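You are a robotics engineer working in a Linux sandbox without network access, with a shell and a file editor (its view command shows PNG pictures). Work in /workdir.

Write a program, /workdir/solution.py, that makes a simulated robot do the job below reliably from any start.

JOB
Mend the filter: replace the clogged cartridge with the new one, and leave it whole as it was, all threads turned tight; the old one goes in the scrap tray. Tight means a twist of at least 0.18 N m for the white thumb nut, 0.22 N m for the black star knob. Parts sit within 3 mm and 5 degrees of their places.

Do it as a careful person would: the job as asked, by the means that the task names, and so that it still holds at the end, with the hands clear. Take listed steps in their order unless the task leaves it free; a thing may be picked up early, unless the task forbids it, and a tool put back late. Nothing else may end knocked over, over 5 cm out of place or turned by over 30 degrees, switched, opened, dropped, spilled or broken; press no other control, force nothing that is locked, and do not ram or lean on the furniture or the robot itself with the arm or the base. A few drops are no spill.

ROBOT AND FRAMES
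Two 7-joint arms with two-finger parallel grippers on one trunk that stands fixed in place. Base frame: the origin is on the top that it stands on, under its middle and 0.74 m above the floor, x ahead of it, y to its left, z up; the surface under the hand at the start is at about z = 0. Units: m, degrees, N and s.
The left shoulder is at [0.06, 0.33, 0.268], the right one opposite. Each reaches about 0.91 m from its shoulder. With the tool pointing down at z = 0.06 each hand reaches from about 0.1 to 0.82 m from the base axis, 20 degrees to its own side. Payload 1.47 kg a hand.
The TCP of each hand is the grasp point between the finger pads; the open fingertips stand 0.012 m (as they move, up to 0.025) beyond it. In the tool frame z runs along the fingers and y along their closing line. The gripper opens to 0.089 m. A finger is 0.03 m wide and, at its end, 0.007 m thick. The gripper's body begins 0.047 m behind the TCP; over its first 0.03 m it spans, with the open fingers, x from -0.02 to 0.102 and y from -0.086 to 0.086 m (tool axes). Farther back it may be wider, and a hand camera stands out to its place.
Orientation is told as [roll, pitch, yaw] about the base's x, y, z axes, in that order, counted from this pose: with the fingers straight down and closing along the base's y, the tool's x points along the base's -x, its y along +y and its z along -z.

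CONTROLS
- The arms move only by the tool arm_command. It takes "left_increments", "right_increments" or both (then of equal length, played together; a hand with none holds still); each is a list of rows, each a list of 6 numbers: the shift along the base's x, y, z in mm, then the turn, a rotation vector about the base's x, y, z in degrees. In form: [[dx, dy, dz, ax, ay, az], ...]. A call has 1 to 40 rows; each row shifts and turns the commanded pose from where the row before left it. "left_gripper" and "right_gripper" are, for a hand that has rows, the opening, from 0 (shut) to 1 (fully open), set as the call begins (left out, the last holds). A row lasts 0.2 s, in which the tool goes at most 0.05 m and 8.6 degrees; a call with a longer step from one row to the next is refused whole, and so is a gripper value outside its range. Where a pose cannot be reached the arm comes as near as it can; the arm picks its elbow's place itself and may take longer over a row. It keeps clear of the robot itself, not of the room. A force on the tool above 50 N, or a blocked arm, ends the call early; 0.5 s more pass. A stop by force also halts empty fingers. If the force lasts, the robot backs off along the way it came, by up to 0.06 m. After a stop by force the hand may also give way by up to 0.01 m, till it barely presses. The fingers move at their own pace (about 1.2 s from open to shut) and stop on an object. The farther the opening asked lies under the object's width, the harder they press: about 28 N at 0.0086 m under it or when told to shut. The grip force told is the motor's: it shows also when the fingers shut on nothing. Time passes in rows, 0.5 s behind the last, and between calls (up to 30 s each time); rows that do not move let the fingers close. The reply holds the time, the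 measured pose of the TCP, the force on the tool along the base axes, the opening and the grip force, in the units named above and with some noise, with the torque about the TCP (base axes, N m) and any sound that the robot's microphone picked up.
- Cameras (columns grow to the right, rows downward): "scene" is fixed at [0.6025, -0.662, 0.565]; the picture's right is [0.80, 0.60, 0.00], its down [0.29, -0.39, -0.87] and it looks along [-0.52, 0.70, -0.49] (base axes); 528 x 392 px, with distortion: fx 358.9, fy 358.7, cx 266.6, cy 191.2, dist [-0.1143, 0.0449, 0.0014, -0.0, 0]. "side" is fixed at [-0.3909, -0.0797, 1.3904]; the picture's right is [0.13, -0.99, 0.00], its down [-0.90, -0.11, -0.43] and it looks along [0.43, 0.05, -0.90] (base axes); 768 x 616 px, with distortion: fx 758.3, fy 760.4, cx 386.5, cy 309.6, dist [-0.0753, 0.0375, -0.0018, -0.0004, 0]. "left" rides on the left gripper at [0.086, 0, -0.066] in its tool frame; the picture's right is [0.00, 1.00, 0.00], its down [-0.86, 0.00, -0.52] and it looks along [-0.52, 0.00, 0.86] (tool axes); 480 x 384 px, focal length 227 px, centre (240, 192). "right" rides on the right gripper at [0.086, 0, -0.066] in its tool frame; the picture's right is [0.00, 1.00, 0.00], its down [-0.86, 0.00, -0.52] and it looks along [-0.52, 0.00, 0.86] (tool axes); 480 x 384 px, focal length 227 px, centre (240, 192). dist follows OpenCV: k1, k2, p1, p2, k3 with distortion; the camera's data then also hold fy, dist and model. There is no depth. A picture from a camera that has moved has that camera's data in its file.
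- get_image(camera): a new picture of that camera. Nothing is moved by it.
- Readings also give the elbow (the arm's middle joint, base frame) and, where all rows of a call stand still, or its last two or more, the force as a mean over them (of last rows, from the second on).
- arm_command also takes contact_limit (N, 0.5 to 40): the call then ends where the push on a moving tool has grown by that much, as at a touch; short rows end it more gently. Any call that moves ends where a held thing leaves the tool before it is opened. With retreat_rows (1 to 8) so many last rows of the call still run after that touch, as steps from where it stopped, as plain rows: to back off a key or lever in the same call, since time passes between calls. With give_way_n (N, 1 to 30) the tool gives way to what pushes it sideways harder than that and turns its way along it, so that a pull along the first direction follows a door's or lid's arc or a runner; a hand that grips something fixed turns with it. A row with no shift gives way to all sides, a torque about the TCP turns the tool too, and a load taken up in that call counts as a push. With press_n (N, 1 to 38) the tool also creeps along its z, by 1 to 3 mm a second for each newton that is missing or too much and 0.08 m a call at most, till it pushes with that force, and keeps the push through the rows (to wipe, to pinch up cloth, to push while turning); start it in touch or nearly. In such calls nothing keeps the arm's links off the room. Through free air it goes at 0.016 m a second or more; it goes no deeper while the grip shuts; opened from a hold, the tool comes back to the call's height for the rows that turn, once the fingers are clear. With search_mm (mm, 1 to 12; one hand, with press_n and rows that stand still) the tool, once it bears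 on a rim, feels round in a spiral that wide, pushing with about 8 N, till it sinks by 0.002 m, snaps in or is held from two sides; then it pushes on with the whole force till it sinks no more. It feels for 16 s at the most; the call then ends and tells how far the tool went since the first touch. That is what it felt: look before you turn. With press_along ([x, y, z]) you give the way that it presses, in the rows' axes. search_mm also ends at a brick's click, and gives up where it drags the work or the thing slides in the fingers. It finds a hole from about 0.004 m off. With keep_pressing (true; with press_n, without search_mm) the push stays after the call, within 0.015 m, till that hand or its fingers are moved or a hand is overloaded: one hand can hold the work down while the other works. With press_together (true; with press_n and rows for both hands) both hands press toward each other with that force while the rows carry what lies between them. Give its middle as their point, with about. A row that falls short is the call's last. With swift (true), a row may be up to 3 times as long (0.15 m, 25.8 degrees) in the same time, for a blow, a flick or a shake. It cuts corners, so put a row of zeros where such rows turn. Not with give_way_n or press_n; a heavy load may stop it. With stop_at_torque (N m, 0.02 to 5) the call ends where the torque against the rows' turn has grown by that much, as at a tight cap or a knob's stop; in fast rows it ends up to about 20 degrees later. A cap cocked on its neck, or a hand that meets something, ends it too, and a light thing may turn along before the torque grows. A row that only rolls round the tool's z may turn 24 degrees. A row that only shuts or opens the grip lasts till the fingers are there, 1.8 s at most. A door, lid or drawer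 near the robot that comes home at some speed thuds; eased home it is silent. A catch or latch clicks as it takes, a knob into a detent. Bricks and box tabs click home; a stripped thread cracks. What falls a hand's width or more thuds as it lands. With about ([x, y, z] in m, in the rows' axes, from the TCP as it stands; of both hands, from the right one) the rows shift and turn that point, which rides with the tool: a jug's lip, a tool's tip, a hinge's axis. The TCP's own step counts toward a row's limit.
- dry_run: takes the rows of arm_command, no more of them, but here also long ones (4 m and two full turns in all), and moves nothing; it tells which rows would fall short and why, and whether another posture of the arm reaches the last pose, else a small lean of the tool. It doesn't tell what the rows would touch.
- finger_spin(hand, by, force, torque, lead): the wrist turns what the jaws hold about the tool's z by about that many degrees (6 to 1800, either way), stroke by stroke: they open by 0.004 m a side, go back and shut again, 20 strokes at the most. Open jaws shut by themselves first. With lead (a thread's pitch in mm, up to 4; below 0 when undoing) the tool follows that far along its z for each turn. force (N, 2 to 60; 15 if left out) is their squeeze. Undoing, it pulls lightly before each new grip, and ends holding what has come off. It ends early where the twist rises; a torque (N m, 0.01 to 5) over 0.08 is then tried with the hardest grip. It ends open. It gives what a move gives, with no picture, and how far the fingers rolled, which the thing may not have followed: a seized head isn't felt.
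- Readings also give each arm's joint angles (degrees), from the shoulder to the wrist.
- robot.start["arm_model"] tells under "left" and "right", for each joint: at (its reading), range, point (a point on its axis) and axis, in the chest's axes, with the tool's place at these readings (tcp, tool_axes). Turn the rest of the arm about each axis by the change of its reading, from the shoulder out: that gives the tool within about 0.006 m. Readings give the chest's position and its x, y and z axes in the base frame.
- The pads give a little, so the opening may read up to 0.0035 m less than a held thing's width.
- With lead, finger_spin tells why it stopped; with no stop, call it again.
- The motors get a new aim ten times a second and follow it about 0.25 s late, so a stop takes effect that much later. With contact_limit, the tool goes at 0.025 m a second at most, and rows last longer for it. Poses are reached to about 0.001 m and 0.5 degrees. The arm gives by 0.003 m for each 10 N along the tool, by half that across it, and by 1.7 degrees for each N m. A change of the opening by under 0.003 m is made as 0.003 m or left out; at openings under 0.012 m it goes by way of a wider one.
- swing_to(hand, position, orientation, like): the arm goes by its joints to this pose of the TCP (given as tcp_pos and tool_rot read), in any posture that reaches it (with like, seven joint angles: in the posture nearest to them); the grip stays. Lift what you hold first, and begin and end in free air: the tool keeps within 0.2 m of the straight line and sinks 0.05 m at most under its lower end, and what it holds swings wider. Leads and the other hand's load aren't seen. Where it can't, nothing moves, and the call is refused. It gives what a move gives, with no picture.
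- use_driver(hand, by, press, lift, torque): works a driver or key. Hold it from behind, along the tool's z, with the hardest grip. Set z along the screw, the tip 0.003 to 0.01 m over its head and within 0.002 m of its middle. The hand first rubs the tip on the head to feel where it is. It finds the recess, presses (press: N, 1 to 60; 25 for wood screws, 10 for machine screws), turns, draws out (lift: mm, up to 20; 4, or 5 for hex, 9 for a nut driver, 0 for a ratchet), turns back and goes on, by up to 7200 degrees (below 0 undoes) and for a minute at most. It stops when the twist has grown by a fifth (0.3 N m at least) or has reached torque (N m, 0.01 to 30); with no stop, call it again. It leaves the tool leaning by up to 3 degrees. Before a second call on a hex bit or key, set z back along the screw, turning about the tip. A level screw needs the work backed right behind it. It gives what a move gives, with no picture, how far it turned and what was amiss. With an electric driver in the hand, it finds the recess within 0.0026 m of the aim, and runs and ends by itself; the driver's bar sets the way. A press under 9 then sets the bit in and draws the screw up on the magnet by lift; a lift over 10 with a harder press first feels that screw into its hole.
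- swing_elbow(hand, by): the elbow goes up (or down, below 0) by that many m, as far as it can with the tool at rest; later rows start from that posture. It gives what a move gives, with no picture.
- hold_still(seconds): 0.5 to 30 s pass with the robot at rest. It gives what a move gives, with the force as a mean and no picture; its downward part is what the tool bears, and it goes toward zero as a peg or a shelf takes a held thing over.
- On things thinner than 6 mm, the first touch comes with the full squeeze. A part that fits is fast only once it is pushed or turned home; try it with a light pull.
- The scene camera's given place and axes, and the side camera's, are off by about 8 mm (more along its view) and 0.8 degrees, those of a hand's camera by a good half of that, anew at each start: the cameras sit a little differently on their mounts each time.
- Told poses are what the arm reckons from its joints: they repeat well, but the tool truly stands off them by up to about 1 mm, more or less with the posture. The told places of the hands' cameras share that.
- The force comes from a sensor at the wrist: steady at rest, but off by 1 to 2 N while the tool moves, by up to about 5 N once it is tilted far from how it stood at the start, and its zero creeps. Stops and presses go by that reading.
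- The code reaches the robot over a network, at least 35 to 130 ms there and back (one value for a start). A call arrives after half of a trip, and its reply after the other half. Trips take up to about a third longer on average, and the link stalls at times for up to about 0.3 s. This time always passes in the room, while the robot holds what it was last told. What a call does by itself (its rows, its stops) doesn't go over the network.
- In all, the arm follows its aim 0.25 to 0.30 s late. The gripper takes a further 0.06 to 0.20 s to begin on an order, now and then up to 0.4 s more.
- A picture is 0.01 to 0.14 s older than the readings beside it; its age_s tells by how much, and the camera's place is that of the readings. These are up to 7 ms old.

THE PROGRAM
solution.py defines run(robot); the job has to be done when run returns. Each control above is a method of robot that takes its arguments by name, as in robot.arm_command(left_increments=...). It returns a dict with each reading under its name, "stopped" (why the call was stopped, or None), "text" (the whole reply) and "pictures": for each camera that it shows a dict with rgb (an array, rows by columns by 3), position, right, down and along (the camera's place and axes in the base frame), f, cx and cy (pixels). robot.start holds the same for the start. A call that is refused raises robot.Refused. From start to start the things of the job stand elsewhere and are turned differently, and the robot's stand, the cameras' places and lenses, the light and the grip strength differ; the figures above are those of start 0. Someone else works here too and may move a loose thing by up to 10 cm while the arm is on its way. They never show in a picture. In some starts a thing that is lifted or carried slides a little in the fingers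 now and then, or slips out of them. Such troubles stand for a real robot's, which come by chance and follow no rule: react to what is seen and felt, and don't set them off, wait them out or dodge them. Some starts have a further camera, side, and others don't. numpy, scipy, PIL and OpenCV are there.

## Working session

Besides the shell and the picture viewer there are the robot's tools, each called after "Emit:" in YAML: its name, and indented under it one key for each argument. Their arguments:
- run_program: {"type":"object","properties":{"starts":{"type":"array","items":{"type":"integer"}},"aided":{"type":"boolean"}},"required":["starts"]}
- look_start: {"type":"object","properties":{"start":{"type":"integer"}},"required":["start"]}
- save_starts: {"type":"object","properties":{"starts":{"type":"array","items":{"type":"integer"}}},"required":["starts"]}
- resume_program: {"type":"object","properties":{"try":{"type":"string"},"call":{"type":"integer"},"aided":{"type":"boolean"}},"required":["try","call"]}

Start 0 reads:
time: 0.0
left_tcp_pos: [0.3484, 0.1793, 0.4509]
left_tool_rot: [0.0, 0.0, 0.0]
left_contact_force: [0.0, 0.0, 0.0]
left_moment: [0.0, 0.0, 0.0]
left_opening: 0.0888
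left_grasp_force: 0.0
left_joint angles: [54.6, -26.0, -18.0, 103.1, -7.9, 101.7, -143.3]
left_elbow: [0.025, 0.408, 0.5531]
right_tcp_pos: [0.3671, -0.1357, 0.4272]
right_tool_rot: [0.0, 0.0, -0.1]
right_contact_force: [0.0, 0.0, 0.0]
right_moment: [0.0, 0.0, 0.0]
right_opening: 0.0888
right_grasp_force: 0.1
right_joint angles: [61.0, -20.8, -21.4, 103.0, -7.5, 96.4, -139.9]
right_elbow: [0.048, -0.39, 0.559]
chest position: [0.0001, -0.0, 0.2681]
chest axes: [[1.0, -0.0002, 0.0], [0.0002, 1.0, 0.0], [0.0, 0.0, 1.0]]
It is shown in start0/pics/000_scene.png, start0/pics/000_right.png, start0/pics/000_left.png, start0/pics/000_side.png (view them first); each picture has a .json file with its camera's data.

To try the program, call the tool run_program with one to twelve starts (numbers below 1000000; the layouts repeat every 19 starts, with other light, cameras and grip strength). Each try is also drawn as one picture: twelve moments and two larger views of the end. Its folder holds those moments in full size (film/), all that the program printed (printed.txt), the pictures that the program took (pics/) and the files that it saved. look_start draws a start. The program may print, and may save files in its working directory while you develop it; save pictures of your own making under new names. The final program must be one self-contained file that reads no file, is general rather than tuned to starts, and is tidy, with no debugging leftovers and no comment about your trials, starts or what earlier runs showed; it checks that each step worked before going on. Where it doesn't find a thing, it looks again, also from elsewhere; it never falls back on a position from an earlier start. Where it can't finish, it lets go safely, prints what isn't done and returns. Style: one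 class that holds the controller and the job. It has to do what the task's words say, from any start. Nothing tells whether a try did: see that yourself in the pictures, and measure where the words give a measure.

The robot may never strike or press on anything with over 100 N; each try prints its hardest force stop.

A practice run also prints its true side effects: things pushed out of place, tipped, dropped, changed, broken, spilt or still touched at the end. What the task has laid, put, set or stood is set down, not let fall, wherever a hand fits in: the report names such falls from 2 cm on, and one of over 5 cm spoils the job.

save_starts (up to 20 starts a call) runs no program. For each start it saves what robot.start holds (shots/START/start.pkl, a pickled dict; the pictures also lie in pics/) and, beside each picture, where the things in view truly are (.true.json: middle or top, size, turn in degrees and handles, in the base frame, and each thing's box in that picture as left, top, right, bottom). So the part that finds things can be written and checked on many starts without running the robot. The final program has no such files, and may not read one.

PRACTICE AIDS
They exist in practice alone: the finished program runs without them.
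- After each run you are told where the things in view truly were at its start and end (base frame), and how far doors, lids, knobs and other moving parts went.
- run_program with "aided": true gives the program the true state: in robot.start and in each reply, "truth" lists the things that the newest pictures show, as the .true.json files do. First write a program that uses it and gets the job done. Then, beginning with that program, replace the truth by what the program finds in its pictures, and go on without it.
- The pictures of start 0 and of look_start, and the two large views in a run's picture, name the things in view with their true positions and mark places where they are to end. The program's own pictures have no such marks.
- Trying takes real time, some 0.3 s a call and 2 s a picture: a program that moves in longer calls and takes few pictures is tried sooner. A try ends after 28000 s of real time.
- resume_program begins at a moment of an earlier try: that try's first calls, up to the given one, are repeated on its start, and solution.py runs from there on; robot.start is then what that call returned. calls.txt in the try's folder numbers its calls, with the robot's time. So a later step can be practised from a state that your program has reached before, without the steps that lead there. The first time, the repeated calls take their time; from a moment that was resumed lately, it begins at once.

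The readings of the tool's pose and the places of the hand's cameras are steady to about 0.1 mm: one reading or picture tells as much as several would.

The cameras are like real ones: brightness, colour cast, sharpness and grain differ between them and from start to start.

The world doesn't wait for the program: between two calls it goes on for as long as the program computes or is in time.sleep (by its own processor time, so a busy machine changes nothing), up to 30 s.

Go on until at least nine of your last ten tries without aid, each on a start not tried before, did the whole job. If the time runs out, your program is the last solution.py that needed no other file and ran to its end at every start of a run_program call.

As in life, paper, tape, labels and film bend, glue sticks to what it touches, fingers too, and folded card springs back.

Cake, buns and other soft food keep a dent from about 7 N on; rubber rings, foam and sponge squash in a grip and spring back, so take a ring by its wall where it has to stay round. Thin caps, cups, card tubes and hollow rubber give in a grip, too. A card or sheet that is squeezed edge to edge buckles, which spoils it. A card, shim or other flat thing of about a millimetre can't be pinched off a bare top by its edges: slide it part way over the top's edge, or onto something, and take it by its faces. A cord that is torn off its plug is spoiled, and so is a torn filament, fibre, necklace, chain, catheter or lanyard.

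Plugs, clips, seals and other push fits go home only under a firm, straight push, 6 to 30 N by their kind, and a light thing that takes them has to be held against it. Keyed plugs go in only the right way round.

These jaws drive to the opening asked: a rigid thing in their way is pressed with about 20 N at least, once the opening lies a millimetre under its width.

```bash
cd /workdir; ls -laR . | head -50; for f in start0/pics/*.json; do echo $f; cat $f; echo; done; nproc; free -g; python3 -V; pip list 2>/dev/null
```

```text
.:
total 16
drwxr-xr-x  4 agent agent 4096 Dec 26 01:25 .
drwxr-xr-x 22 root  root  4096 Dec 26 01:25 ..
drwxr-xr-x  2 agent agent 4096 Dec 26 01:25 pics
drwxr-xr-x  3 agent agent 4096 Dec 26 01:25 start0

./pics:
total 8
drwxr-xr-x 2 agent agent 4096 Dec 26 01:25 .
drwxr-xr-x 4 agent agent 4096 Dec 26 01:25 ..

./start0:
total 12
drwxr-xr-x 3 agent agent 4096 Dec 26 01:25 .
drwxr-xr-x 4 agent agent 4096 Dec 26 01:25 ..
drwxr-xr-x 2 agent agent 4096 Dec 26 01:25 pics

./start0/pics:
total 1500
drwxr-xr-x 2 agent agent   4096 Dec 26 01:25 .
drwxr-xr-x 3 agent agent   4096 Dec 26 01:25 ..
-rw-r--r-- 1 agent agent    196 Jan  1  1970 000_left.json
-rw-r--r-- 1 agent agent 284048 Jan  1  1970 000_left.png
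-rw-r--r-- 1 agent agent    198 Jan  1  1970 000_right.json
-rw-r--r-- 1 agent agent 210598 Jan  1  1970 000_right.png
-rw-r--r-- 1 agent agent    271 Jan  1  1970 000_scene.json
-rw-r--r-- 1 agent agent 331850 Jan  1  1970 000_scene.png
-rw-r--r-- 1 agent agent    280 Jan  1  1970 000_side.json
-rw-r--r-- 1 agent agent 675747 Jan  1  1970 000_side.png
start0/pics/000_left.json
{"position": [0.2619, 0.1797, 0.5171], "right": [0.0009, 1.0, -0.0006], "down": [0.8557, -0.0005, 0.5177], "along": [0.5177, -0.001, -0.8557], "f": 227.2, "cx": 240.0, "cy": 192.0, "age_s": 0.024}
start0/pics/000_right.json
{"position": [0.2816, -0.1351, 0.4935], "right": [0.0013, 1.0, -0.0008], "down": [0.8555, -0.0006, 0.5179], "along": [0.5179, -0.0013, -0.8555], "f": 227.2, "cx": 240.0, "cy": 192.0, "age_s": 0.018}
start0/pics/000_scene.json
{"position": [0.6025, -0.662, 0.565], "right": [0.8033, 0.5955, 0.0], "down": [0.2915, -0.3933, -0.872], "along": [-0.5193, 0.7005, -0.4895], "f": 358.9, "cx": 266.6, "cy": 191.2, "fy": 358.7, "dist": [-0.1143, 0.0449, 0.0014, -0.0, 0], "model": "radial", "age_s": 0.065}
start0/pics/000_side.json
{"position": [-0.3909, -0.0797, 1.3904], "right": [0.1256, -0.9921, 0.0], "down": [-0.8962, -0.1135, -0.4289], "along": [0.4255, 0.0539, -0.9034], "f": 758.3, "cx": 386.5, "cy": 309.6, "fy": 760.4, "dist": [-0.0753, 0.0375, -0.0018, -0.0004, 0], "model": "radial", "age_s": 0.114}
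2
               total        used        free      shared  buff/cache   available
Mem:               3           0           3           0           0           3
Swap:              0           0           0
Python 3.13.15
```

View /workdir/start0/pics/000_scene.png

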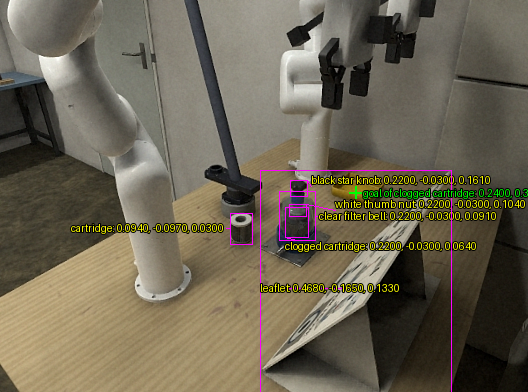

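View /workdir/start0/pics/000_right.png

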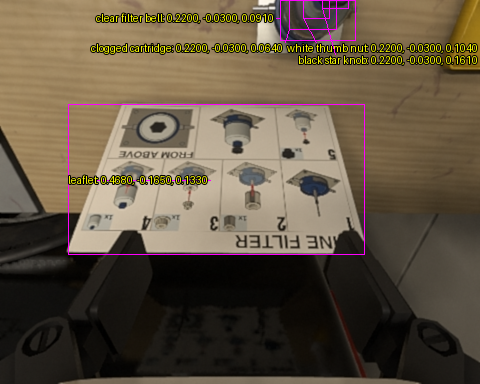

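View /workdir/start0/pics/000_left.png

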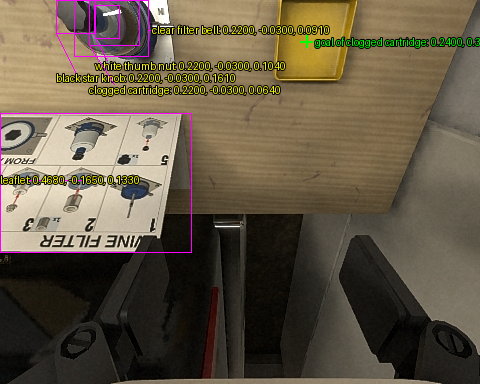

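View /workdir/start0/pics/000_side.png

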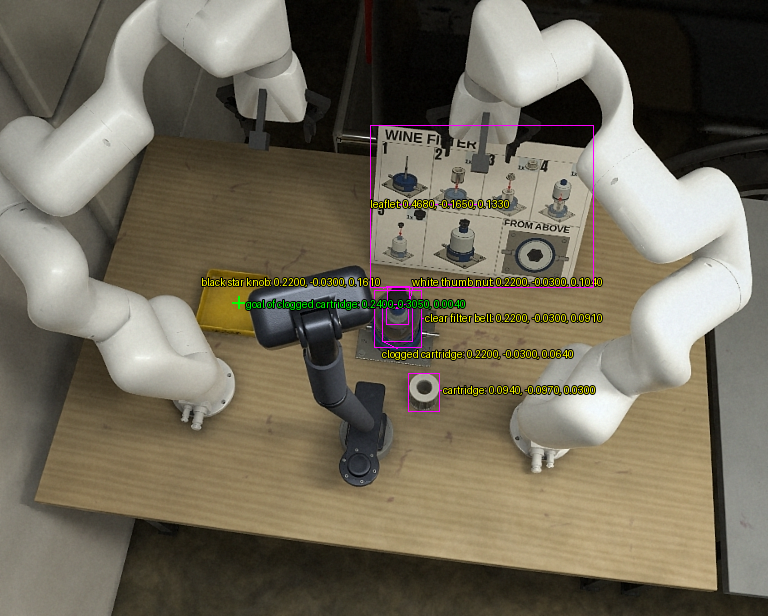

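Emit:
save_starts:
  starts: [0,1,2,3,4,5,6,7,8,9,10,11,12,13,14,15,16,17,18]

```text
shots/0: start.pkl, pics/000_scene.true.json, pics/000_right.true.json, pics/000_left.true.json, pics/000_side.true.json
shots/1: start.pkl, pics/000_scene.true.json, pics/000_right.true.json, pics/000_left.true.json, pics/000_side.true.json
shots/2: start.pkl, pics/000_scene.true.json, pics/000_right.true.json, pics/000_left.true.json, pics/000_side.true.json
shots/3: start.pkl, pics/000_scene.true.json, pics/000_right.true.json, pics/000_left.true.json, pics/000_side.true.json
shots/4: start.pkl, pics/000_scene.true.json, pics/000_right.true.json, pics/000_left.true.json, pics/000_side.true.json
shots/5: start.pkl, pics/000_scene.true.json, pics/000_right.true.json, pics/000_left.true.json, pics/000_side.true.json
shots/6: start.pkl, pics/000_scene.true.json, pics/000_right.true.json, pics/000_left.true.json, pics/000_side.true.json
shots/7: start.pkl, pics/000_scene.true.json, pics/000_right.true.json, pics/000_left.true.json, pics/000_side.true.json
shots/8: start.pkl, pics/000_scene.true.json, pics/000_right.true.json, pics/000_left.true.json, pics/000_side.true.json
shots/9: start.pkl, pics/000_scene.true.json, pics/000_right.true.json, pics/000_left.true.json, pics/000_side.true.json
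shots/10: start.pkl, pics/000_scene.true.json, pics/000_right.true.json, pics/000_left.true.json, pics/000_side.true.json
shots/11: start.pkl, pics/000_scene.true.json, pics/000_right.true.json, pics/000_left.true.json, pics/000_side.true.json
shots/12: start.pkl, pics/000_scene.true.json, pics/000_right.true.json, pics/000_left.true.json, pics/000_side.true.json
shots/13: start.pkl, pics/000_scene.true.json, pics/000_right.true.json, pics/000_left.true.json, pics/000_side.true.json
shots/14: start.pkl, pics/000_scene.true.json, pics/000_right.true.json, pics/000_left.true.json, pics/000_side.true.json
shots/15: start.pkl, pics/000_scene.true.json, pics/000_right.true.json, pics/000_left.true.json, pics/000_side.true.json
shots/16: start.pkl, pics/000_scene.true.json, pics/000_right.true.json, pics/000_left.true.json, pics/000_side.true.json
shots/17: start.pkl, pics/000_scene.true.json, pics/000_right.true.json, pics/000_left.true.json, pics/000_side.true.json
shots/18: start.pkl, pics/000_scene.true.json, pics/000_right.true.json, pics/000_left.true.json, pics/000_side.true.json
```

```bash
cd /workdir; ls -R shots/0 shots/1; for f in shots/0/pics/*.true.json; do echo $f; cat $f; echo; done; python3 -c "
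import pickle
s=pickle.load(open('shots/0/start.pkl','rb'))
for k,v in s.items():
    if k=='pictures':
        for c,p in v.items(): print(c,{a:(b if a!='rgb' else b.shape) for a,b in p.items()})
    else: print(k,':',v)
import cv2,scipy,numpy,PIL
print(cv2.__version__,scipy.__version__,numpy.__version__,PIL.__version__)
"; python3 -c "import matplotlib"; python3 -c "import mujoco"; python3 -c "import torch"; which gcc g++
```

```text
shots/0:
pics
start.pkl

shots/0/pics:
000_left.json
000_left.png
000_left.true.json
000_right.json
000_right.png
000_right.true.json
000_scene.json
000_scene.png
000_scene.true.json
000_side.json
000_side.png
000_side.true.json

shots/1:
pics
start.pkl

shots/1/pics:
000_left.json
000_left.png
000_left.true.json
000_right.json
000_right.png
000_right.true.json
000_scene.json
000_scene.png
000_scene.true.json
000_side.json
000_side.png
000_side.true.json
shots/0/pics/000_left.true.json
{"time_s": 0.0, "things": [{"name": "cartridge", "centre": [0.094, -0.097, 0.03], "size": [0.056, 0.056, 0.06], "yaw": -177.0, "tilt": 0, "foot_top_z": [0.0, 0.06]}, {"name": "clear filter bell", "centre": [0.22, -0.03, 0.091], "size": [0.086, 0.086, 0.113], "yaw": -90.0, "tilt": 0, "foot_top_z": [0.034, 0.147], "box": [74, 0, 148, 56]}, {"name": "white thumb nut", "centre": [0.22, -0.03, 0.104], "size": [0.04, 0.04, 0.02], "yaw": -90.0, "tilt": 0, "foot_top_z": [0.094, 0.114], "box": [95, 5, 119, 38]}, {"name": "black star knob", "centre": [0.22, -0.03, 0.161], "size": [0.038, 0.038, 0.028], "yaw": -90.0, "tilt": 0, "foot_top_z": [0.147, 0.175], "box": [56, 0, 94, 33]}, {"name": "clogged cartridge", "centre": [0.22, -0.03, 0.064], "size": [0.056, 0.056, 0.06], "yaw": -90.0, "tilt": 0, "foot_top_z": [0.034, 0.094], "box": [89, 0, 139, 45]}, {"name": "filter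 scrap", "top": [0.24, 0.305, 0.004], "size": [0.124, 0.124], "yaw": -90.0}, {"name": "leaflet", "centre": [0.468, -0.165, 0.133], "size": [0.42, 0.193, 0.265], "yaw": -90.0, "tilt": 0, "foot_top_z": [0.0, 0.265], "box": [0, 113, 191, 252]}]}
shots/0/pics/000_right.true.json
{"time_s": 0.0, "things": [{"name": "cartridge", "centre": [0.094, -0.097, 0.03], "size": [0.056, 0.056, 0.06], "yaw": -177.0, "tilt": 0, "foot_top_z": [0.0, 0.06]}, {"name": "clear filter bell", "centre": [0.22, -0.03, 0.091], "size": [0.086, 0.086, 0.113], "yaw": -90.0, "tilt": 0, "foot_top_z": [0.034, 0.147], "box": [280, 0, 355, 40]}, {"name": "white thumb nut", "centre": [0.22, -0.03, 0.104], "size": [0.04, 0.04, 0.02], "yaw": -90.0, "tilt": 0, "foot_top_z": [0.094, 0.114], "box": [303, 0, 329, 18]}, {"name": "black star knob", "centre": [0.22, -0.03, 0.161], "size": [0.038, 0.038, 0.028], "yaw": -90.0, "tilt": 0, "foot_top_z": [0.147, 0.175], "box": [322, 0, 348, 8]}, {"name": "clogged cartridge", "centre": [0.22, -0.03, 0.064], "size": [0.056, 0.056, 0.06], "yaw": -90.0, "tilt": 0, "foot_top_z": [0.034, 0.094], "box": [289, 0, 336, 29]}, {"name": "filter scrap", "top": [0.24, 0.305, 0.004], "size": [0.124, 0.124], "yaw": -90.0}, {"name": "leaflet", "centre": [0.468, -0.165, 0.133], "size": [0.42, 0.193, 0.265], "yaw": -90.0, "tilt": 0, "foot_top_z": [0.0, 0.265], "box": [68, 104, 364, 254]}]}
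shots/0/pics/000_scene.true.json
{"time_s": 0.0, "things": [{"name": "cartridge", "centre": [0.094, -0.097, 0.03], "size": [0.056, 0.056, 0.06], "yaw": -177.0, "tilt": 0, "foot_top_z": [0.0, 0.06], "box": [230, 213, 252, 244]}, {"name": "clear filter bell", "centre": [0.22, -0.03, 0.091], "size": [0.086, 0.086, 0.113], "yaw": -90.0, "tilt": 0, "foot_top_z": [0.034, 0.147], "box": [279, 191, 315, 240]}, {"name": "white thumb nut", "centre": [0.22, -0.03, 0.104], "size": [0.04, 0.04, 0.02], "yaw": -90.0, "tilt": 0, "foot_top_z": [0.094, 0.114], "box": [289, 204, 306, 216]}, {"name": "black star knob", "centre": [0.22, -0.03, 0.161], "size": [0.038, 0.038, 0.028], "yaw": -90.0, "tilt": 0, "foot_top_z": [0.147, 0.175], "box": [290, 180, 307, 196]}, {"name": "clogged cartridge", "centre": [0.22, -0.03, 0.064], "size": [0.056, 0.056, 0.06], "yaw": -90.0, "tilt": 0, "foot_top_z": [0.034, 0.094], "box": [285, 207, 308, 237]}, {"name": "filter scrap", "top": [0.24, 0.305, 0.004], "size": [0.124, 0.124], "yaw": -90.0}, {"name": "leaflet", "centre": [0.468, -0.165, 0.133], "size": [0.42, 0.193, 0.265], "yaw": -90.0, "tilt": 0, "foot_top_z": [0.0, 0.265], "box": [260, 170, 451, 401]}]}
shots/0/pics/000_side.true.json
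{"time_s": 0.0, "things": [{"name": "cartridge", "centre": [0.094, -0.097, 0.03], "size": [0.056, 0.056, 0.06], "yaw": -177.0, "tilt": 0, "foot_top_z": [0.0, 0.06], "box": [408, 373, 439, 411]}, {"name": "clear filter bell", "centre": [0.22, -0.03, 0.091], "size": [0.086, 0.086, 0.113], "yaw": -90.0, "tilt": 0, "foot_top_z": [0.034, 0.147], "box": [374, 290, 421, 347]}, {"name": "white thumb nut", "centre": [0.22, -0.03, 0.104], "size": [0.04, 0.04, 0.02], "yaw": -90.0, "tilt": 0, "foot_top_z": [0.094, 0.114], "box": [386, 308, 408, 324]}, {"name": "black star knob", "centre": [0.22, -0.03, 0.161], "size": [0.038, 0.038, 0.028], "yaw": -90.0, "tilt": 0, "foot_top_z": [0.147, 0.175], "box": [387, 286, 409, 307]}, {"name": "clogged cartridge", "centre": [0.22, -0.03, 0.064], "size": [0.056, 0.056, 0.06], "yaw": -90.0, "tilt": 0, "foot_top_z": [0.034, 0.094], "box": [382, 304, 412, 341]}, {"name": "filter scrap", "top": [0.24, 0.305, 0.004], "size": [0.124, 0.124], "yaw": -90.0}, {"name": "leaflet", "centre": [0.468, -0.165, 0.133], "size": [0.42, 0.193, 0.265], "yaw": -90.0, "tilt": 0, "foot_top_z": [0.0, 0.265], "box": [370, 125, 593, 287]}]}
stopped : None
text : time: 0.0
left_tcp_pos: [0.3484, 0.1793, 0.4509]
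left_tool_rot: [0.0, 0.0, 0.0]
left_contact_force: [0.0, 0.0, 0.0]
left_moment: [0.0, 0.0, 0.0]
left_opening: 0.0888
left_grasp_force: 0.0
left_joint angles: [54.6, -26.0, -18.0, 103.1, -7.9, 101.7, -143.3]
left_elbow: [0.025, 0.408, 0.5531]
right_tcp_pos: [0.3671, -0.1357, 0.4272]
right_tool_rot: [0.0, 0.0, -0.1]
right_contact_force: [0.0, 0.0, 0.0]
right_moment: [0.0, 0.0, 0.0]
right_opening: 0.0888
right_grasp_force: 0.1
right_joint angles: [61.0, -20.8, -21.4, 103.0, -7.5, 96.4, -139.9]
right_elbow: [0.048, -0.39, 0.559]
chest position: [0.0001, -0.0, 0.2681]
chest axes: [[1.0, -0.0002, 0.0], [0.0002, 1.0, 0.0], [0.0, 0.0, 1.0]]
time : 0.0
left_tcp_pos : [0.3484, 0.1793, 0.4509]
left_tool_rot : [0.0, 0.0, 0.0]
left_contact_force : [0.0, 0.0, 0.0]
left_moment : [0.0, 0.0, 0.0]
left_opening : 0.0888
left_grasp_force : 0.0
left_joint angles : [54.6, -26.0, -18.0, 103.1, -7.9, 101.7, -143.3]
left_elbow : [0.025, 0.408, 0.5531]
right_tcp_pos : [0.3671, -0.1357, 0.4272]
right_tool_rot : [0.0, 0.0, -0.1]
right_contact_force : [0.0, 0.0, 0.0]
right_moment : [0.0, 0.0, 0.0]
right_opening : 0.0888
right_grasp_force : 0.1
right_joint angles : [61.0, -20.8, -21.4, 103.0, -7.5, 96.4, -139.9]
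right_elbow : [0.048, -0.39, 0.559]
chest position : [0.0001, -0.0, 0.2681]
chest axes : [[1.0, -0.0002, 0.0], [0.0002, 1.0, 0.0], [0.0, 0.0, 1.0]]
scene {'position': array([ 0.6025, -0.662 ,  0.565 ]), 'right': array([0.8033, 0.5955, 0.    ]), 'down': array([ 0.2915, -0.3933, -0.872 ]), 'along': array([-0.5193,  0.7005, -0.4895]), 'f': 358.9, 'cx': 266.6, 'cy': 191.2, 'fy': 358.7, 'dist': array([-0.1143,  0.0449,  0.0014, -0.    ,  0.    ]), 'model': 'radial', 'age_s': 0.065, 'rgb': (392, 528, 3)}
right {'position': array([ 0.2816, -0.1351,  0.4935]), 'right': array([ 1.3e-03,  1.0e+00, -8.0e-04]), 'down': array([ 8.555e-01, -6.000e-04,  5.179e-01]), 'along': array([ 0.5179, -0.0013, -0.8555]), 'f': 227.2, 'cx': 240.0, 'cy': 192.0, 'age_s': 0.018, 'rgb': (384, 480, 3)}
left {'position': array([0.2619, 0.1797, 0.5171]), 'right': array([ 9.e-04,  1.e+00, -6.e-04]), 'down': array([ 8.557e-01, -5.000e-04,  5.177e-01]), 'along': array([ 0.5177, -0.001 , -0.8557]), 'f': 227.2, 'cx': 240.0, 'cy': 192.0, 'age_s': 0.024, 'rgb': (384, 480, 3)}
side {'position': array([-0.3909, -0.0797,  1.3904]), 'right': array([ 0.1256, -0.9921,  0.    ]), 'down': array([-0.8962, -0.1135, -0.4289]), 'along': array([ 0.4255,  0.0539, -0.9034]), 'f': 758.3, 'cx': 386.5, 'cy': 309.6, 'fy': 760.4, 'dist': array([-0.0753,  0.0375, -0.0018, -0.0004,  0.    ]), 'model': 'radial', 'age_s': 0.114, 'rgb': (616, 768, 3)}
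arm_model : {'left': {'at': [54.61, -26.03, -17.95, 103.12, -7.94, 101.7, -143.26], 'range': [[-175.0, 175.0], [-116.0, 118.0], [-175.0, 175.0], [-3.0, 181.0], [-175.0, 175.0], [-95.0, 178.0], [-175.0, 175.0]], 'point': [[0.06, 0.33, 0.0], [0.06, 0.33, 0.0], [-0.0145, 0.4348, 0.2633], [0.0247, 0.4076, 0.2852], [0.2874, 0.2248, 0.4298], [0.2874, 0.2248, 0.4298], [0.3482, 0.1793, 0.3328]], 'axis': [[0.0, 0.0, -1.0], [0.8153, 0.5791, 0.0], [0.2541, -0.3578, -0.8986], [0.6152, 0.7767, -0.1353], [-0.7845, 0.5861, -0.2027], [0.5985, 0.8011, 0.0], [0.0001, -0.0001, 1.0]], 'slides': [False, False, False, False, False, False, False], 'tcp': [0.3482, 0.1793, 0.183], 'tool_axes': [[-1.0, 0.0004, 0.0001], [0.0004, 1.0, 0.0001], [-0.0001, 0.0001, -1.0]]}, 'right': {'at': [61.01, -20.77, -21.41, 102.97, -7.49, 96.42, -139.92], 'range': [[-175.0, 175.0], [-116.0, 118.0], [-175.0, 175.0], [-3.0, 181.0], [-175.0, 175.0], [-95.0, 178.0], [-175.0, 175.0]], 'point': [[0.06, -0.33, 0.0], [0.06, -0.33, 0.0], [0.0097, -0.4209, 0.274], [0.0486, -0.3902, 0.2913], [0.309, -0.1845, 0.406], [0.309, -0.1845, 0.406], [0.3672, -0.1356, 0.309]], 'axis': [[0.0, 0.0, 1.0], [-0.8747, 0.4846, 0.0], [-0.1718, -0.3101, 0.935], [-0.649, 0.7497, 0.1294], [0.7608, 0.6393, 0.1119], [-0.6433, 0.7656, -0.0001], [0.0001, -0.0001, -1.0]], 'slides': [False, False, False, False, False, False, False], 'tcp': [0.3673, -0.1356, 0.1592], 'tool_axes': [[-1.0, 0.0007, -0.0001], [0.0007, 1.0, -0.0001], [0.0001, -0.0001, -1.0]]}}
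4.12.0 1.16.1 2.3.5 12.3.0Traceback (most recent call last):
  File "<string>", line 1, in <module>
    import matplotlib
ModuleNotFoundError: No module named 'matplotlib'
Traceback (most recent call last):
  File "<string>", line 1, in <module>
    import torch
ModuleNotFoundError: No module named 'torch'
which: no gcc in (/usr/local/sbin:/usr/local/bin:/usr/sbin:/usr/bin:/sbin:/bin)
which: no g++ in (/usr/local/sbin:/usr/local/bin:/usr/sbin:/usr/bin:/sbin:/bin)
```

```bash
cd /workdir; python3 -c "
import json,pickle,glob
for s in range(19):
    st=pickle.load(open(f'shots/{s}/start.pkl','rb'))
    T={}
    for f in glob.glob(f'shots/{s}/pics/*.true.json'):
        for t in json.load(open(f))['things']: T[t['name']]=t
    print('---',s,list(st['pictures']),st['left_tcp_pos'],st['right_tcp_pos'],st['left_tool_rot'],st['right_tool_rot'],st['chest position'], st['pictures']['scene']['position'],st['pictures']['side']['position'])
    for n,t in T.items(): print('   ',n,t.get('centre',t.get('top')),t['size'],t['yaw'],t.get('foot_top_z'))
"
```

```text
--- 0 ['scene', 'right', 'left', 'side'] [0.3484, 0.1793, 0.4509] [0.3671, -0.1357, 0.4272] [0.0, 0.0, 0.0] [0.0, 0.0, -0.1] [0.0001, -0.0, 0.2681] [ 0.6025 -0.662   0.565 ] [-0.3909 -0.0797  1.3904]
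    cartridge [0.094, -0.097, 0.03] [0.056, 0.056, 0.06] -177.0 [0.0, 0.06]
    clear filter bell [0.22, -0.03, 0.091] [0.086, 0.086, 0.113] -90.0 [0.034, 0.147]
    white thumb nut [0.22, -0.03, 0.104] [0.04, 0.04, 0.02] -90.0 [0.094, 0.114]
    black star knob [0.22, -0.03, 0.161] [0.038, 0.038, 0.028] -90.0 [0.147, 0.175]
    clogged cartridge [0.22, -0.03, 0.064] [0.056, 0.056, 0.06] -90.0 [0.034, 0.094]
    filter scrap [0.24, 0.305, 0.004] [0.124, 0.124] -90.0 None
    leaflet [0.468, -0.165, 0.133] [0.42, 0.193, 0.265] -90.0 [0.0, 0.265]
--- 1 ['scene', 'right', 'left', 'side'] [0.4049, 0.2241, 0.3576] [0.3575, -0.1599, 0.4244] [0.0, 0.1, 0.0] [0.0, 0.0, 0.0] [0.0001, -0.0, 0.2679] [ 0.9325 -0.9313  0.7305] [-0.0909 -0.0637  1.116 ]
    cartridge [0.256, -0.177, 0.03] [0.056, 0.056, 0.06] 70.0 [0.0, 0.06]
    clear filter bell [0.22, -0.03, 0.091] [0.086, 0.086, 0.113] -90.0 [0.034, 0.147]
    white thumb nut [0.22, -0.03, 0.104] [0.04, 0.04, 0.02] -90.0 [0.094, 0.114]
    black star knob [0.22, -0.03, 0.161] [0.038, 0.038, 0.028] -90.0 [0.147, 0.175]
    clogged cartridge [0.22, -0.03, 0.064] [0.056, 0.056, 0.06] -90.0 [0.034, 0.094]
    filter scrap [0.24, 0.305, 0.004] [0.124, 0.124] -90.0 None
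    leaflet [0.481, -0.262, 0.133] [0.42, 0.193, 0.265] -86.0 [0.0, 0.265]
    scrap tray [0.24, 0.305, 0.015] [0.13, 0.13, 0.03] -90.0 [0.0, 0.03]
--- 2 ['scene', 'right', 'left', 'side'] [0.3597, 0.1555, 0.3727] [0.3286, -0.2123, 0.4499] [0.0, -0.1, 0.0] [-0.1, 0.0, 0.0] [-0.0001, 0.0001, 0.268] [ 0.1358 -0.8319  0.4669] [-0.0549 -0.0663  1.0722]
    cartridge [0.238, -0.319, 0.03] [0.056, 0.056, 0.06] 156.0 [0.0, 0.06]
    clear filter bell [0.22, -0.03, 0.091] [0.086, 0.086, 0.113] -90.0 [0.034, 0.147]
    white thumb nut [0.22, -0.03, 0.104] [0.04, 0.04, 0.02] -90.0 [0.094, 0.114]
    black star knob [0.22, -0.03, 0.161] [0.038, 0.038, 0.028] -90.0 [0.147, 0.175]
    clogged cartridge [0.22, -0.03, 0.064] [0.056, 0.056, 0.06] -90.0 [0.034, 0.094]
    filter scrap [0.24, 0.305, 0.004] [0.124, 0.124] -90.0 None
    leaflet [0.47, -0.115, 0.133] [0.42, 0.193, 0.265] -94.0 [0.0, 0.265]
    scrap tray [0.24, 0.305, 0.015] [0.13, 0.13, 0.03] -90.0 [0.0, 0.03]
--- 3 ['scene', 'right', 'left', 'side'] [0.373, 0.1194, 0.3693] [0.3409, -0.1924, 0.4277] [0.0, 0.0, 0.0] [0.0, 0.0, 0.0] [-0.0, -0.0001, 0.2681] [ 0.5831 -0.8296  0.4602] [-0.078   0.0544  1.1176]
    cartridge [0.182, -0.316, 0.03] [0.056, 0.056, 0.06] 140.0 [0.0, 0.06]
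    clear filter bell [0.22, -0.03, 0.091] [0.086, 0.086, 0.113] -90.0 [0.034, 0.147]
    white thumb nut [0.22, -0.03, 0.104] [0.04, 0.04, 0.02] -90.0 [0.094, 0.114]
    black star knob [0.22, -0.03, 0.161] [0.038, 0.038, 0.028] -90.0 [0.147, 0.175]
    clogged cartridge [0.22, -0.03, 0.064] [0.056, 0.056, 0.06] -90.0 [0.034, 0.094]
    filter scrap [0.24, 0.305, 0.004] [0.124, 0.124] -90.0 None
    leaflet [0.462, -0.34, 0.133] [0.42, 0.193, 0.265] -108.0 [0.0, 0.265]
    scrap tray [0.24, 0.305, 0.015] [0.13, 0.13, 0.03] -90.0 [0.0, 0.03]
--- 4 ['scene', 'right', 'left', 'side'] [0.3915, -0.0104, 0.3811] [0.3448, -0.3091, 0.3527] [0.0, 0.0, 0.0] [-0.1, 0.0, 0.1] [-0.0001, -0.0001, 0.268] [0.3501 0.8894 0.5987] [ 0.7734 -0.2079  1.0016]
    cartridge [0.248, 0.069, 0.03] [0.056, 0.056, 0.06] 3.0 [0.0, 0.06]
    clear filter bell [0.177, -0.064, 0.091] [0.086, 0.086, 0.113] 135.0 [0.034, 0.147]
    white thumb nut [0.177, -0.064, 0.104] [0.04, 0.04, 0.02] 135.0 [0.094, 0.114]
    black star knob [0.177, -0.064, 0.161] [0.038, 0.038, 0.028] 135.0 [0.147, 0.175]
    clogged cartridge [0.177, -0.064, 0.064] [0.056, 0.056, 0.06] 135.0 [0.034, 0.094]
    filter scrap [0.4, -0.315, 0.004] [0.124, 0.124] 135.0 None
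    scrap tray [0.4, -0.315, 0.015] [0.13, 0.13, 0.03] 135.0 [0.0, 0.03]
--- 5 ['scene', 'right', 'left', 'side'] [0.3545, 0.1661, 0.3924] [0.3587, -0.1568, 0.3782] [0.0, 0.0, 0.0] [0.0, 0.0, 0.0] [0.0002, -0.0001, 0.2679] [ 0.124  -0.7539  0.5595] [-0.0808  0.081   1.0444]
    cartridge [0.215, -0.269, 0.03] [0.056, 0.056, 0.06] -119.0 [0.0, 0.06]
    clear filter bell [0.22, -0.03, 0.091] [0.086, 0.086, 0.113] -90.0 [0.034, 0.147]
    white thumb nut [0.22, -0.03, 0.104] [0.04, 0.04, 0.02] -90.0 [0.094, 0.114]
    black star knob [0.22, -0.03, 0.161] [0.038, 0.038, 0.028] -90.0 [0.147, 0.175]
    clogged cartridge [0.22, -0.03, 0.064] [0.056, 0.056, 0.06] -90.0 [0.034, 0.094]
    filter scrap [0.24, 0.305, 0.004] [0.124, 0.124] -90.0 None
    leaflet [0.479, -0.108, 0.133] [0.42, 0.193, 0.265] -94.0 [0.0, 0.265]
    scrap tray [0.24, 0.305, 0.015] [0.13, 0.13, 0.03] -90.0 [0.0, 0.03]
--- 6 ['scene', 'right', 'left', 'side'] [0.3713, 0.1256, 0.3989] [0.3617, -0.1505, 0.4359] [-0.1, 0.0, 0.1] [0.0, 0.0, 0.0] [-0.0001, 0.0001, 0.268] [ 0.0833 -0.9921  0.4659] [-0.1626 -0.076   1.1325]
    cartridge [0.255, -0.208, 0.03] [0.056, 0.056, 0.06] -50.0 [0.0, 0.06]
    clear filter bell [0.22, -0.03, 0.091] [0.086, 0.086, 0.113] -90.0 [0.034, 0.147]
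    white thumb nut [0.22, -0.03, 0.104] [0.04, 0.04, 0.02] -90.0 [0.094, 0.114]
    black star knob [0.22, -0.03, 0.161] [0.038, 0.038, 0.028] -90.0 [0.147, 0.175]
    clogged cartridge [0.22, -0.03, 0.064] [0.056, 0.056, 0.06] -90.0 [0.034, 0.094]
    filter scrap [0.24, 0.305, 0.004] [0.124, 0.124] -90.0 None
    leaflet [0.464, -0.34, 0.133] [0.42, 0.193, 0.265] -82.0 [0.0, 0.265]
    scrap tray [0.24, 0.305, 0.015] [0.13, 0.13, 0.03] -90.0 [0.0, 0.03]
--- 7 ['scene', 'right', 'left', 'side'] [0.3636, 0.147, 0.4354] [0.3678, -0.1339, 0.4091] [0.0, 0.0, 0.1] [0.0, 0.0, 0.0] [-0.0, -0.0001, 0.268] [ 0.477  -1.0844  0.7087] [-0.0322  0.0141  1.1002]
    cartridge [0.193, -0.249, 0.03] [0.056, 0.056, 0.06] -59.0 [0.0, 0.06]
    clear filter bell [0.22, -0.03, 0.091] [0.086, 0.086, 0.113] -90.0 [0.034, 0.147]
    white thumb nut [0.22, -0.03, 0.104] [0.04, 0.04, 0.02] -90.0 [0.094, 0.114]
    black star knob [0.22, -0.03, 0.161] [0.038, 0.038, 0.028] -90.0 [0.147, 0.175]
    clogged cartridge [0.22, -0.03, 0.064] [0.056, 0.056, 0.06] -90.0 [0.034, 0.094]
    filter scrap [0.24, 0.305, 0.004] [0.124, 0.124] -90.0 None
    leaflet [0.481, -0.198, 0.133] [0.42, 0.193, 0.265] -96.0 [0.0, 0.265]
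--- 8 ['scene', 'right', 'left', 'side'] [0.3165, 0.2305, 0.4072] [0.3912, -0.0282, 0.4211] [-0.3, 0.0, -0.1] [0.1, 0.0, 0.0] [-0.0001, 0.0001, 0.268] [ 0.5396 -0.738   0.4612] [-0.1379  0.0986  1.0516]
    cartridge [0.265, -0.12, 0.03] [0.056, 0.056, 0.06] -121.0 [0.0, 0.06]
    clear filter bell [0.22, 0.02, 0.091] [0.086, 0.086, 0.113] -90.0 [0.034, 0.147]
    white thumb nut [0.22, 0.02, 0.104] [0.04, 0.04, 0.02] -90.0 [0.094, 0.114]
    black star knob [0.22, 0.02, 0.161] [0.038, 0.038, 0.028] -90.0 [0.147, 0.175]
    clogged cartridge [0.22, 0.02, 0.064] [0.056, 0.056, 0.06] -90.0 [0.034, 0.094]
    filter scrap [0.24, 0.355, 0.004] [0.124, 0.124] -90.0 None
    leaflet [0.493, -0.199, 0.133] [0.42, 0.193, 0.265] -104.0 [0.0, 0.265]
    scrap tray [0.24, 0.355, 0.015] [0.13, 0.13, 0.03] -90.0 [0.0, 0.03]
--- 9 ['scene', 'right', 'left', 'side'] [0.3854, 0.0714, 0.3755] [0.3271, -0.3299, 0.3758] [0.0, 0.0, 0.0] [0.0, 0.0, 0.0] [-0.0, -0.0, 0.268] [ 0.4721 -0.8125  0.5067] [0.2545 0.0017 1.097 ]
    cartridge [0.336, -0.159, 0.03] [0.056, 0.056, 0.06] 90.0 [0.0, 0.06]
    clear filter bell [0.247, -0.078, 0.091] [0.086, 0.086, 0.113] -45.0 [0.034, 0.147]
    white thumb nut [0.247, -0.078, 0.104] [0.04, 0.04, 0.02] -45.0 [0.094, 0.114]
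    black star knob [0.247, -0.078, 0.161] [0.038, 0.038, 0.028] -45.0 [0.147, 0.175]
    clogged cartridge [0.247, -0.078, 0.064] [0.056, 0.056, 0.06] -45.0 [0.034, 0.094]
    filter scrap [0.025, 0.173, 0.004] [0.124, 0.124] -45.0 None
    leaflet [0.489, 0.025, 0.133] [0.42, 0.193, 0.265] -37.0 [0.0, 0.265]
--- 10 ['scene', 'right', 'left', 'side'] [0.3874, 0.0581, 0.33] [0.327, -0.33, 0.357] [0.0, 0.0, 0.0] [0.0, 0.0, 0.0] [0.0001, 0.0, 0.2682] [ 0.2244 -0.8689  0.479 ] [ 0.3329 -0.2368  1.0477]
    cartridge [0.328, -0.203, 0.03] [0.056, 0.056, 0.06] 8.0 [0.0, 0.06]
    clear filter bell [0.247, -0.078, 0.091] [0.086, 0.086, 0.113] -45.0 [0.034, 0.147]
    white thumb nut [0.247, -0.078, 0.104] [0.04, 0.04, 0.02] -45.0 [0.094, 0.114]
    black star knob [0.247, -0.078, 0.161] [0.038, 0.038, 0.028] -45.0 [0.147, 0.175]
    clogged cartridge [0.247, -0.078, 0.064] [0.056, 0.056, 0.06] -45.0 [0.034, 0.094]
    filter scrap [0.025, 0.173, 0.004] [0.124, 0.124] -45.0 None
    leaflet [0.481, -0.04, 0.133] [0.42, 0.193, 0.265] -54.0 [0.0, 0.265]
--- 11 ['scene', 'right', 'left', 'side'] [0.3348, 0.202, 0.3793] [0.3672, -0.1359, 0.3536] [0.1, 0.1, 0.0] [0.0, 0.0, -0.1] [-0.0, 0.0002, 0.268] [ 0.4241 -0.7371  0.5512] [-0.0878  0.1391  1.0378]
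    cartridge [0.271, -0.145, 0.03] [0.056, 0.056, 0.06] -101.0 [0.0, 0.06]
    clear filter bell [0.22, -0.03, 0.091] [0.086, 0.086, 0.113] -90.0 [0.034, 0.147]
    white thumb nut [0.22, -0.03, 0.104] [0.04, 0.04, 0.02] -90.0 [0.094, 0.114]
    black star knob [0.22, -0.03, 0.161] [0.038, 0.038, 0.028] -90.0 [0.147, 0.175]
    clogged cartridge [0.22, -0.03, 0.064] [0.056, 0.056, 0.06] -90.0 [0.034, 0.094]
    filter scrap [0.24, 0.305, 0.004] [0.124, 0.124] -90.0 None
    leaflet [0.504, -0.178, 0.133] [0.42, 0.193, 0.265] -103.0 [0.0, 0.265]
    scrap tray [0.24, 0.305, 0.015] [0.13, 0.13, 0.03] -90.0 [0.0, 0.03]
--- 12 ['scene', 'right', 'left', 'side'] [0.3655, 0.1413, 0.4467] [0.3491, -0.177, 0.3537] [0.0, 0.0, 0.0] [0.0, 0.0, 0.0] [0.0001, -0.0002, 0.268] [-0.0968  0.0134  0.7761] [ 0.0071 -0.0411  1.1478]
    cartridge [0.282, -0.193, 0.03] [0.056, 0.056, 0.06] -70.0 [0.0, 0.06]
    clear filter bell [0.22, -0.03, 0.091] [0.086, 0.086, 0.113] -90.0 [0.034, 0.147]
    white thumb nut [0.22, -0.03, 0.104] [0.04, 0.04, 0.02] -90.0 [0.094, 0.114]
    black star knob [0.22, -0.03, 0.161] [0.038, 0.038, 0.028] -90.0 [0.147, 0.175]
    clogged cartridge [0.22, -0.03, 0.064] [0.056, 0.056, 0.06] -90.0 [0.034, 0.094]
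    filter scrap [0.24, 0.305, 0.004] [0.124, 0.124] -90.0 None
    leaflet [0.459, -0.321, 0.133] [0.42, 0.193, 0.265] -97.0 [0.0, 0.265]
--- 13 ['scene', 'right', 'left', 'side'] [0.4627, 0.0059, 0.3761] [0.3271, -0.3307, 0.3753] [0.0, 0.0, 0.0] [-0.2, 0.1, -0.1] [0.0, 0.0, 0.2681] [ 0.2772 -0.9133  0.5566] [ 0.0278 -0.2234  1.0995]
    cartridge [0.358, -0.32, 0.03] [0.056, 0.056, 0.06] -16.0 [0.0, 0.06]
    clear filter bell [0.247, -0.078, 0.091] [0.086, 0.086, 0.113] -45.0 [0.034, 0.147]
    white thumb nut [0.247, -0.078, 0.104] [0.04, 0.04, 0.02] -45.0 [0.094, 0.114]
    black star knob [0.247, -0.078, 0.161] [0.038, 0.038, 0.028] -45.0 [0.147, 0.175]
    clogged cartridge [0.247, -0.078, 0.064] [0.056, 0.056, 0.06] -45.0 [0.034, 0.094]
    filter scrap [0.025, 0.173, 0.004] [0.124, 0.124] -45.0 None
    leaflet [0.565, -0.059, 0.133] [0.42, 0.193, 0.265] -61.0 [0.0, 0.265]
--- 14 ['scene', 'right', 'left', 'side'] [0.4151, 0.2046, 0.3621] [0.3602, -0.1549, 0.4109] [0.0, 0.0, -0.1] [-0.1, 0.1, 0.0] [-0.0001, 0.0002, 0.268] [ 0.3597 -0.8185  0.5534] [-0.1092 -0.1459  1.0944]
    cartridge [0.142, -0.152, 0.03] [0.056, 0.056, 0.06] 112.0 [0.0, 0.06]
    clear filter bell [0.22, -0.03, 0.091] [0.086, 0.086, 0.113] -90.0 [0.034, 0.147]
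    white thumb nut [0.22, -0.03, 0.104] [0.04, 0.04, 0.02] -90.0 [0.094, 0.114]
    black star knob [0.22, -0.03, 0.161] [0.038, 0.038, 0.028] -90.0 [0.147, 0.175]
    clogged cartridge [0.22, -0.03, 0.064] [0.056, 0.056, 0.06] -90.0 [0.034, 0.094]
    filter scrap [0.24, 0.305, 0.004] [0.124, 0.124] -90.0 None
    leaflet [0.488, -0.201, 0.133] [0.42, 0.193, 0.265] -90.0 [0.0, 0.265]
    scrap tray [0.24, 0.305, 0.015] [0.13, 0.13, 0.03] -90.0 [0.0, 0.03]
--- 15 ['scene', 'right', 'left', 'side'] [0.411, 0.2125, 0.3783] [0.3508, -0.1748, 0.4388] [0.0, 0.0, -0.1] [0.0, 0.0, 0.0] [0.0001, -0.0002, 0.2679] [-0.0947  0.0055  0.7768] [ 0.0391 -0.0365  1.1198]
    cartridge [0.285, -0.182, 0.03] [0.056, 0.056, 0.06] -16.0 [0.0, 0.06]
    clear filter bell [0.22, -0.03, 0.091] [0.086, 0.086, 0.113] -90.0 [0.034, 0.147]
    white thumb nut [0.22, -0.03, 0.104] [0.04, 0.04, 0.02] -90.0 [0.094, 0.114]
    black star knob [0.22, -0.03, 0.161] [0.038, 0.038, 0.028] -90.0 [0.147, 0.175]
    clogged cartridge [0.22, -0.03, 0.064] [0.056, 0.056, 0.06] -90.0 [0.034, 0.094]
    filter scrap [0.24, 0.305, 0.004] [0.124, 0.124] -90.0 None
    leaflet [0.445, -0.264, 0.133] [0.42, 0.193, 0.265] -94.0 [0.0, 0.265]
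    scrap tray [0.24, 0.305, 0.015] [0.13, 0.13, 0.03] -90.0 [0.0, 0.03]
--- 16 ['scene', 'right', 'left', 'side'] [0.3793, 0.0989, 0.3862] [0.4337, -0.3301, 0.3571] [0.0, -0.1, 0.0] [0.0, 0.0, 0.0] [0.0001, 0.0001, 0.2681] [ 0.3915 -1.1532  0.7271] [-0.0103 -0.1046  1.0721]
    cartridge [0.371, -0.173, 0.03] [0.056, 0.056, 0.06] 163.0 [0.0, 0.06]
    clear filter bell [0.247, -0.078, 0.091] [0.086, 0.086, 0.113] -45.0 [0.034, 0.147]
    white thumb nut [0.247, -0.078, 0.104] [0.04, 0.04, 0.02] -45.0 [0.094, 0.114]
    black star knob [0.247, -0.078, 0.161] [0.038, 0.038, 0.028] -45.0 [0.147, 0.175]
    clogged cartridge [0.247, -0.078, 0.064] [0.056, 0.056, 0.06] -45.0 [0.034, 0.094]
    filter scrap [0.025, 0.173, 0.004] [0.124, 0.124] -45.0 None
    leaflet [0.468, 0.04, 0.133] [0.42, 0.193, 0.265] -46.0 [0.0, 0.265]
--- 17 ['scene', 'right', 'left', 'side'] [0.3144, 0.2332, 0.3956] [0.3783, -0.1008, 0.4399] [-0.1, -0.1, 0.0] [0.0, 0.0, 0.0] [-0.0, 0.0, 0.2679] [-0.8611 -0.674   0.5174] [-0.0376  0.2432  1.0984]
    cartridge [0.138, -0.198, 0.03] [0.056, 0.056, 0.06] -174.0 [0.0, 0.06]
    clear filter bell [0.22, 0.02, 0.091] [0.086, 0.086, 0.113] -90.0 [0.034, 0.147]
    white thumb nut [0.22, 0.02, 0.104] [0.04, 0.04, 0.02] -90.0 [0.094, 0.114]
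    black star knob [0.22, 0.02, 0.161] [0.038, 0.038, 0.028] -90.0 [0.147, 0.175]
    clogged cartridge [0.22, 0.02, 0.064] [0.056, 0.056, 0.06] -90.0 [0.034, 0.094]
    filter scrap [0.24, 0.355, 0.004] [0.124, 0.124] -90.0 None
    leaflet [0.436, -0.232, 0.133] [0.42, 0.193, 0.265] -103.0 [0.0, 0.265]
    scrap tray [0.24, 0.355, 0.015] [0.13, 0.13, 0.03] -90.0 [0.0, 0.03]
--- 18 ['scene', 'right', 'left', 'side'] [0.3406, 0.1925, 0.4436] [0.3779, -0.1039, 0.3883] [0.1, 0.0, -0.2] [0.1, 0.0, -0.1] [0.0, -0.0, 0.2681] [ 0.7274 -0.6934  0.603 ] [-0.1984  0.4127  0.987 ]
    cartridge [0.137, -0.179, 0.03] [0.056, 0.056, 0.06] 76.0 [0.0, 0.06]
    clear filter bell [0.22, -0.03, 0.091] [0.086, 0.086, 0.113] -90.0 [0.034, 0.147]
    white thumb nut [0.22, -0.03, 0.104] [0.04, 0.04, 0.02] -90.0 [0.094, 0.114]
    black star knob [0.22, -0.03, 0.161] [0.038, 0.038, 0.028] -90.0 [0.147, 0.175]
    clogged cartridge [0.22, -0.03, 0.064] [0.056, 0.056, 0.06] -90.0 [0.034, 0.094]
    filter scrap [0.24, 0.305, 0.004] [0.124, 0.124] -90.0 None
    leaflet [0.426, -0.335, 0.133] [0.42, 0.193, 0.265] -91.0 [0.0, 0.265]
```

```bash
cd /workdir; mkdir -p v; python3 -c "
import cv2,numpy as np
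for cam in ['side','scene']:
  for k,rng in enumerate([range(0,6),range(6,12),range(12,19)]):
    ims=[cv2.resize(cv2.imread(f'shots/{s}/pics/000_{cam}.png'),(640,500)) for s in list(rng)[:6]]
    cv2.imwrite(f'v/{cam}{k}.png',np.vstack([np.hstack(ims[:3]),np.hstack(ims[3:6])]))
im=cv2.imread('shots/0/pics/000_side.png')
cv2.imwrite('v/a.png',cv2.resize(im[110:430,330:610],None,fx=4,fy=4,interpolation=cv2.INTER_CUBIC))
"
```

```text
(no output)
```

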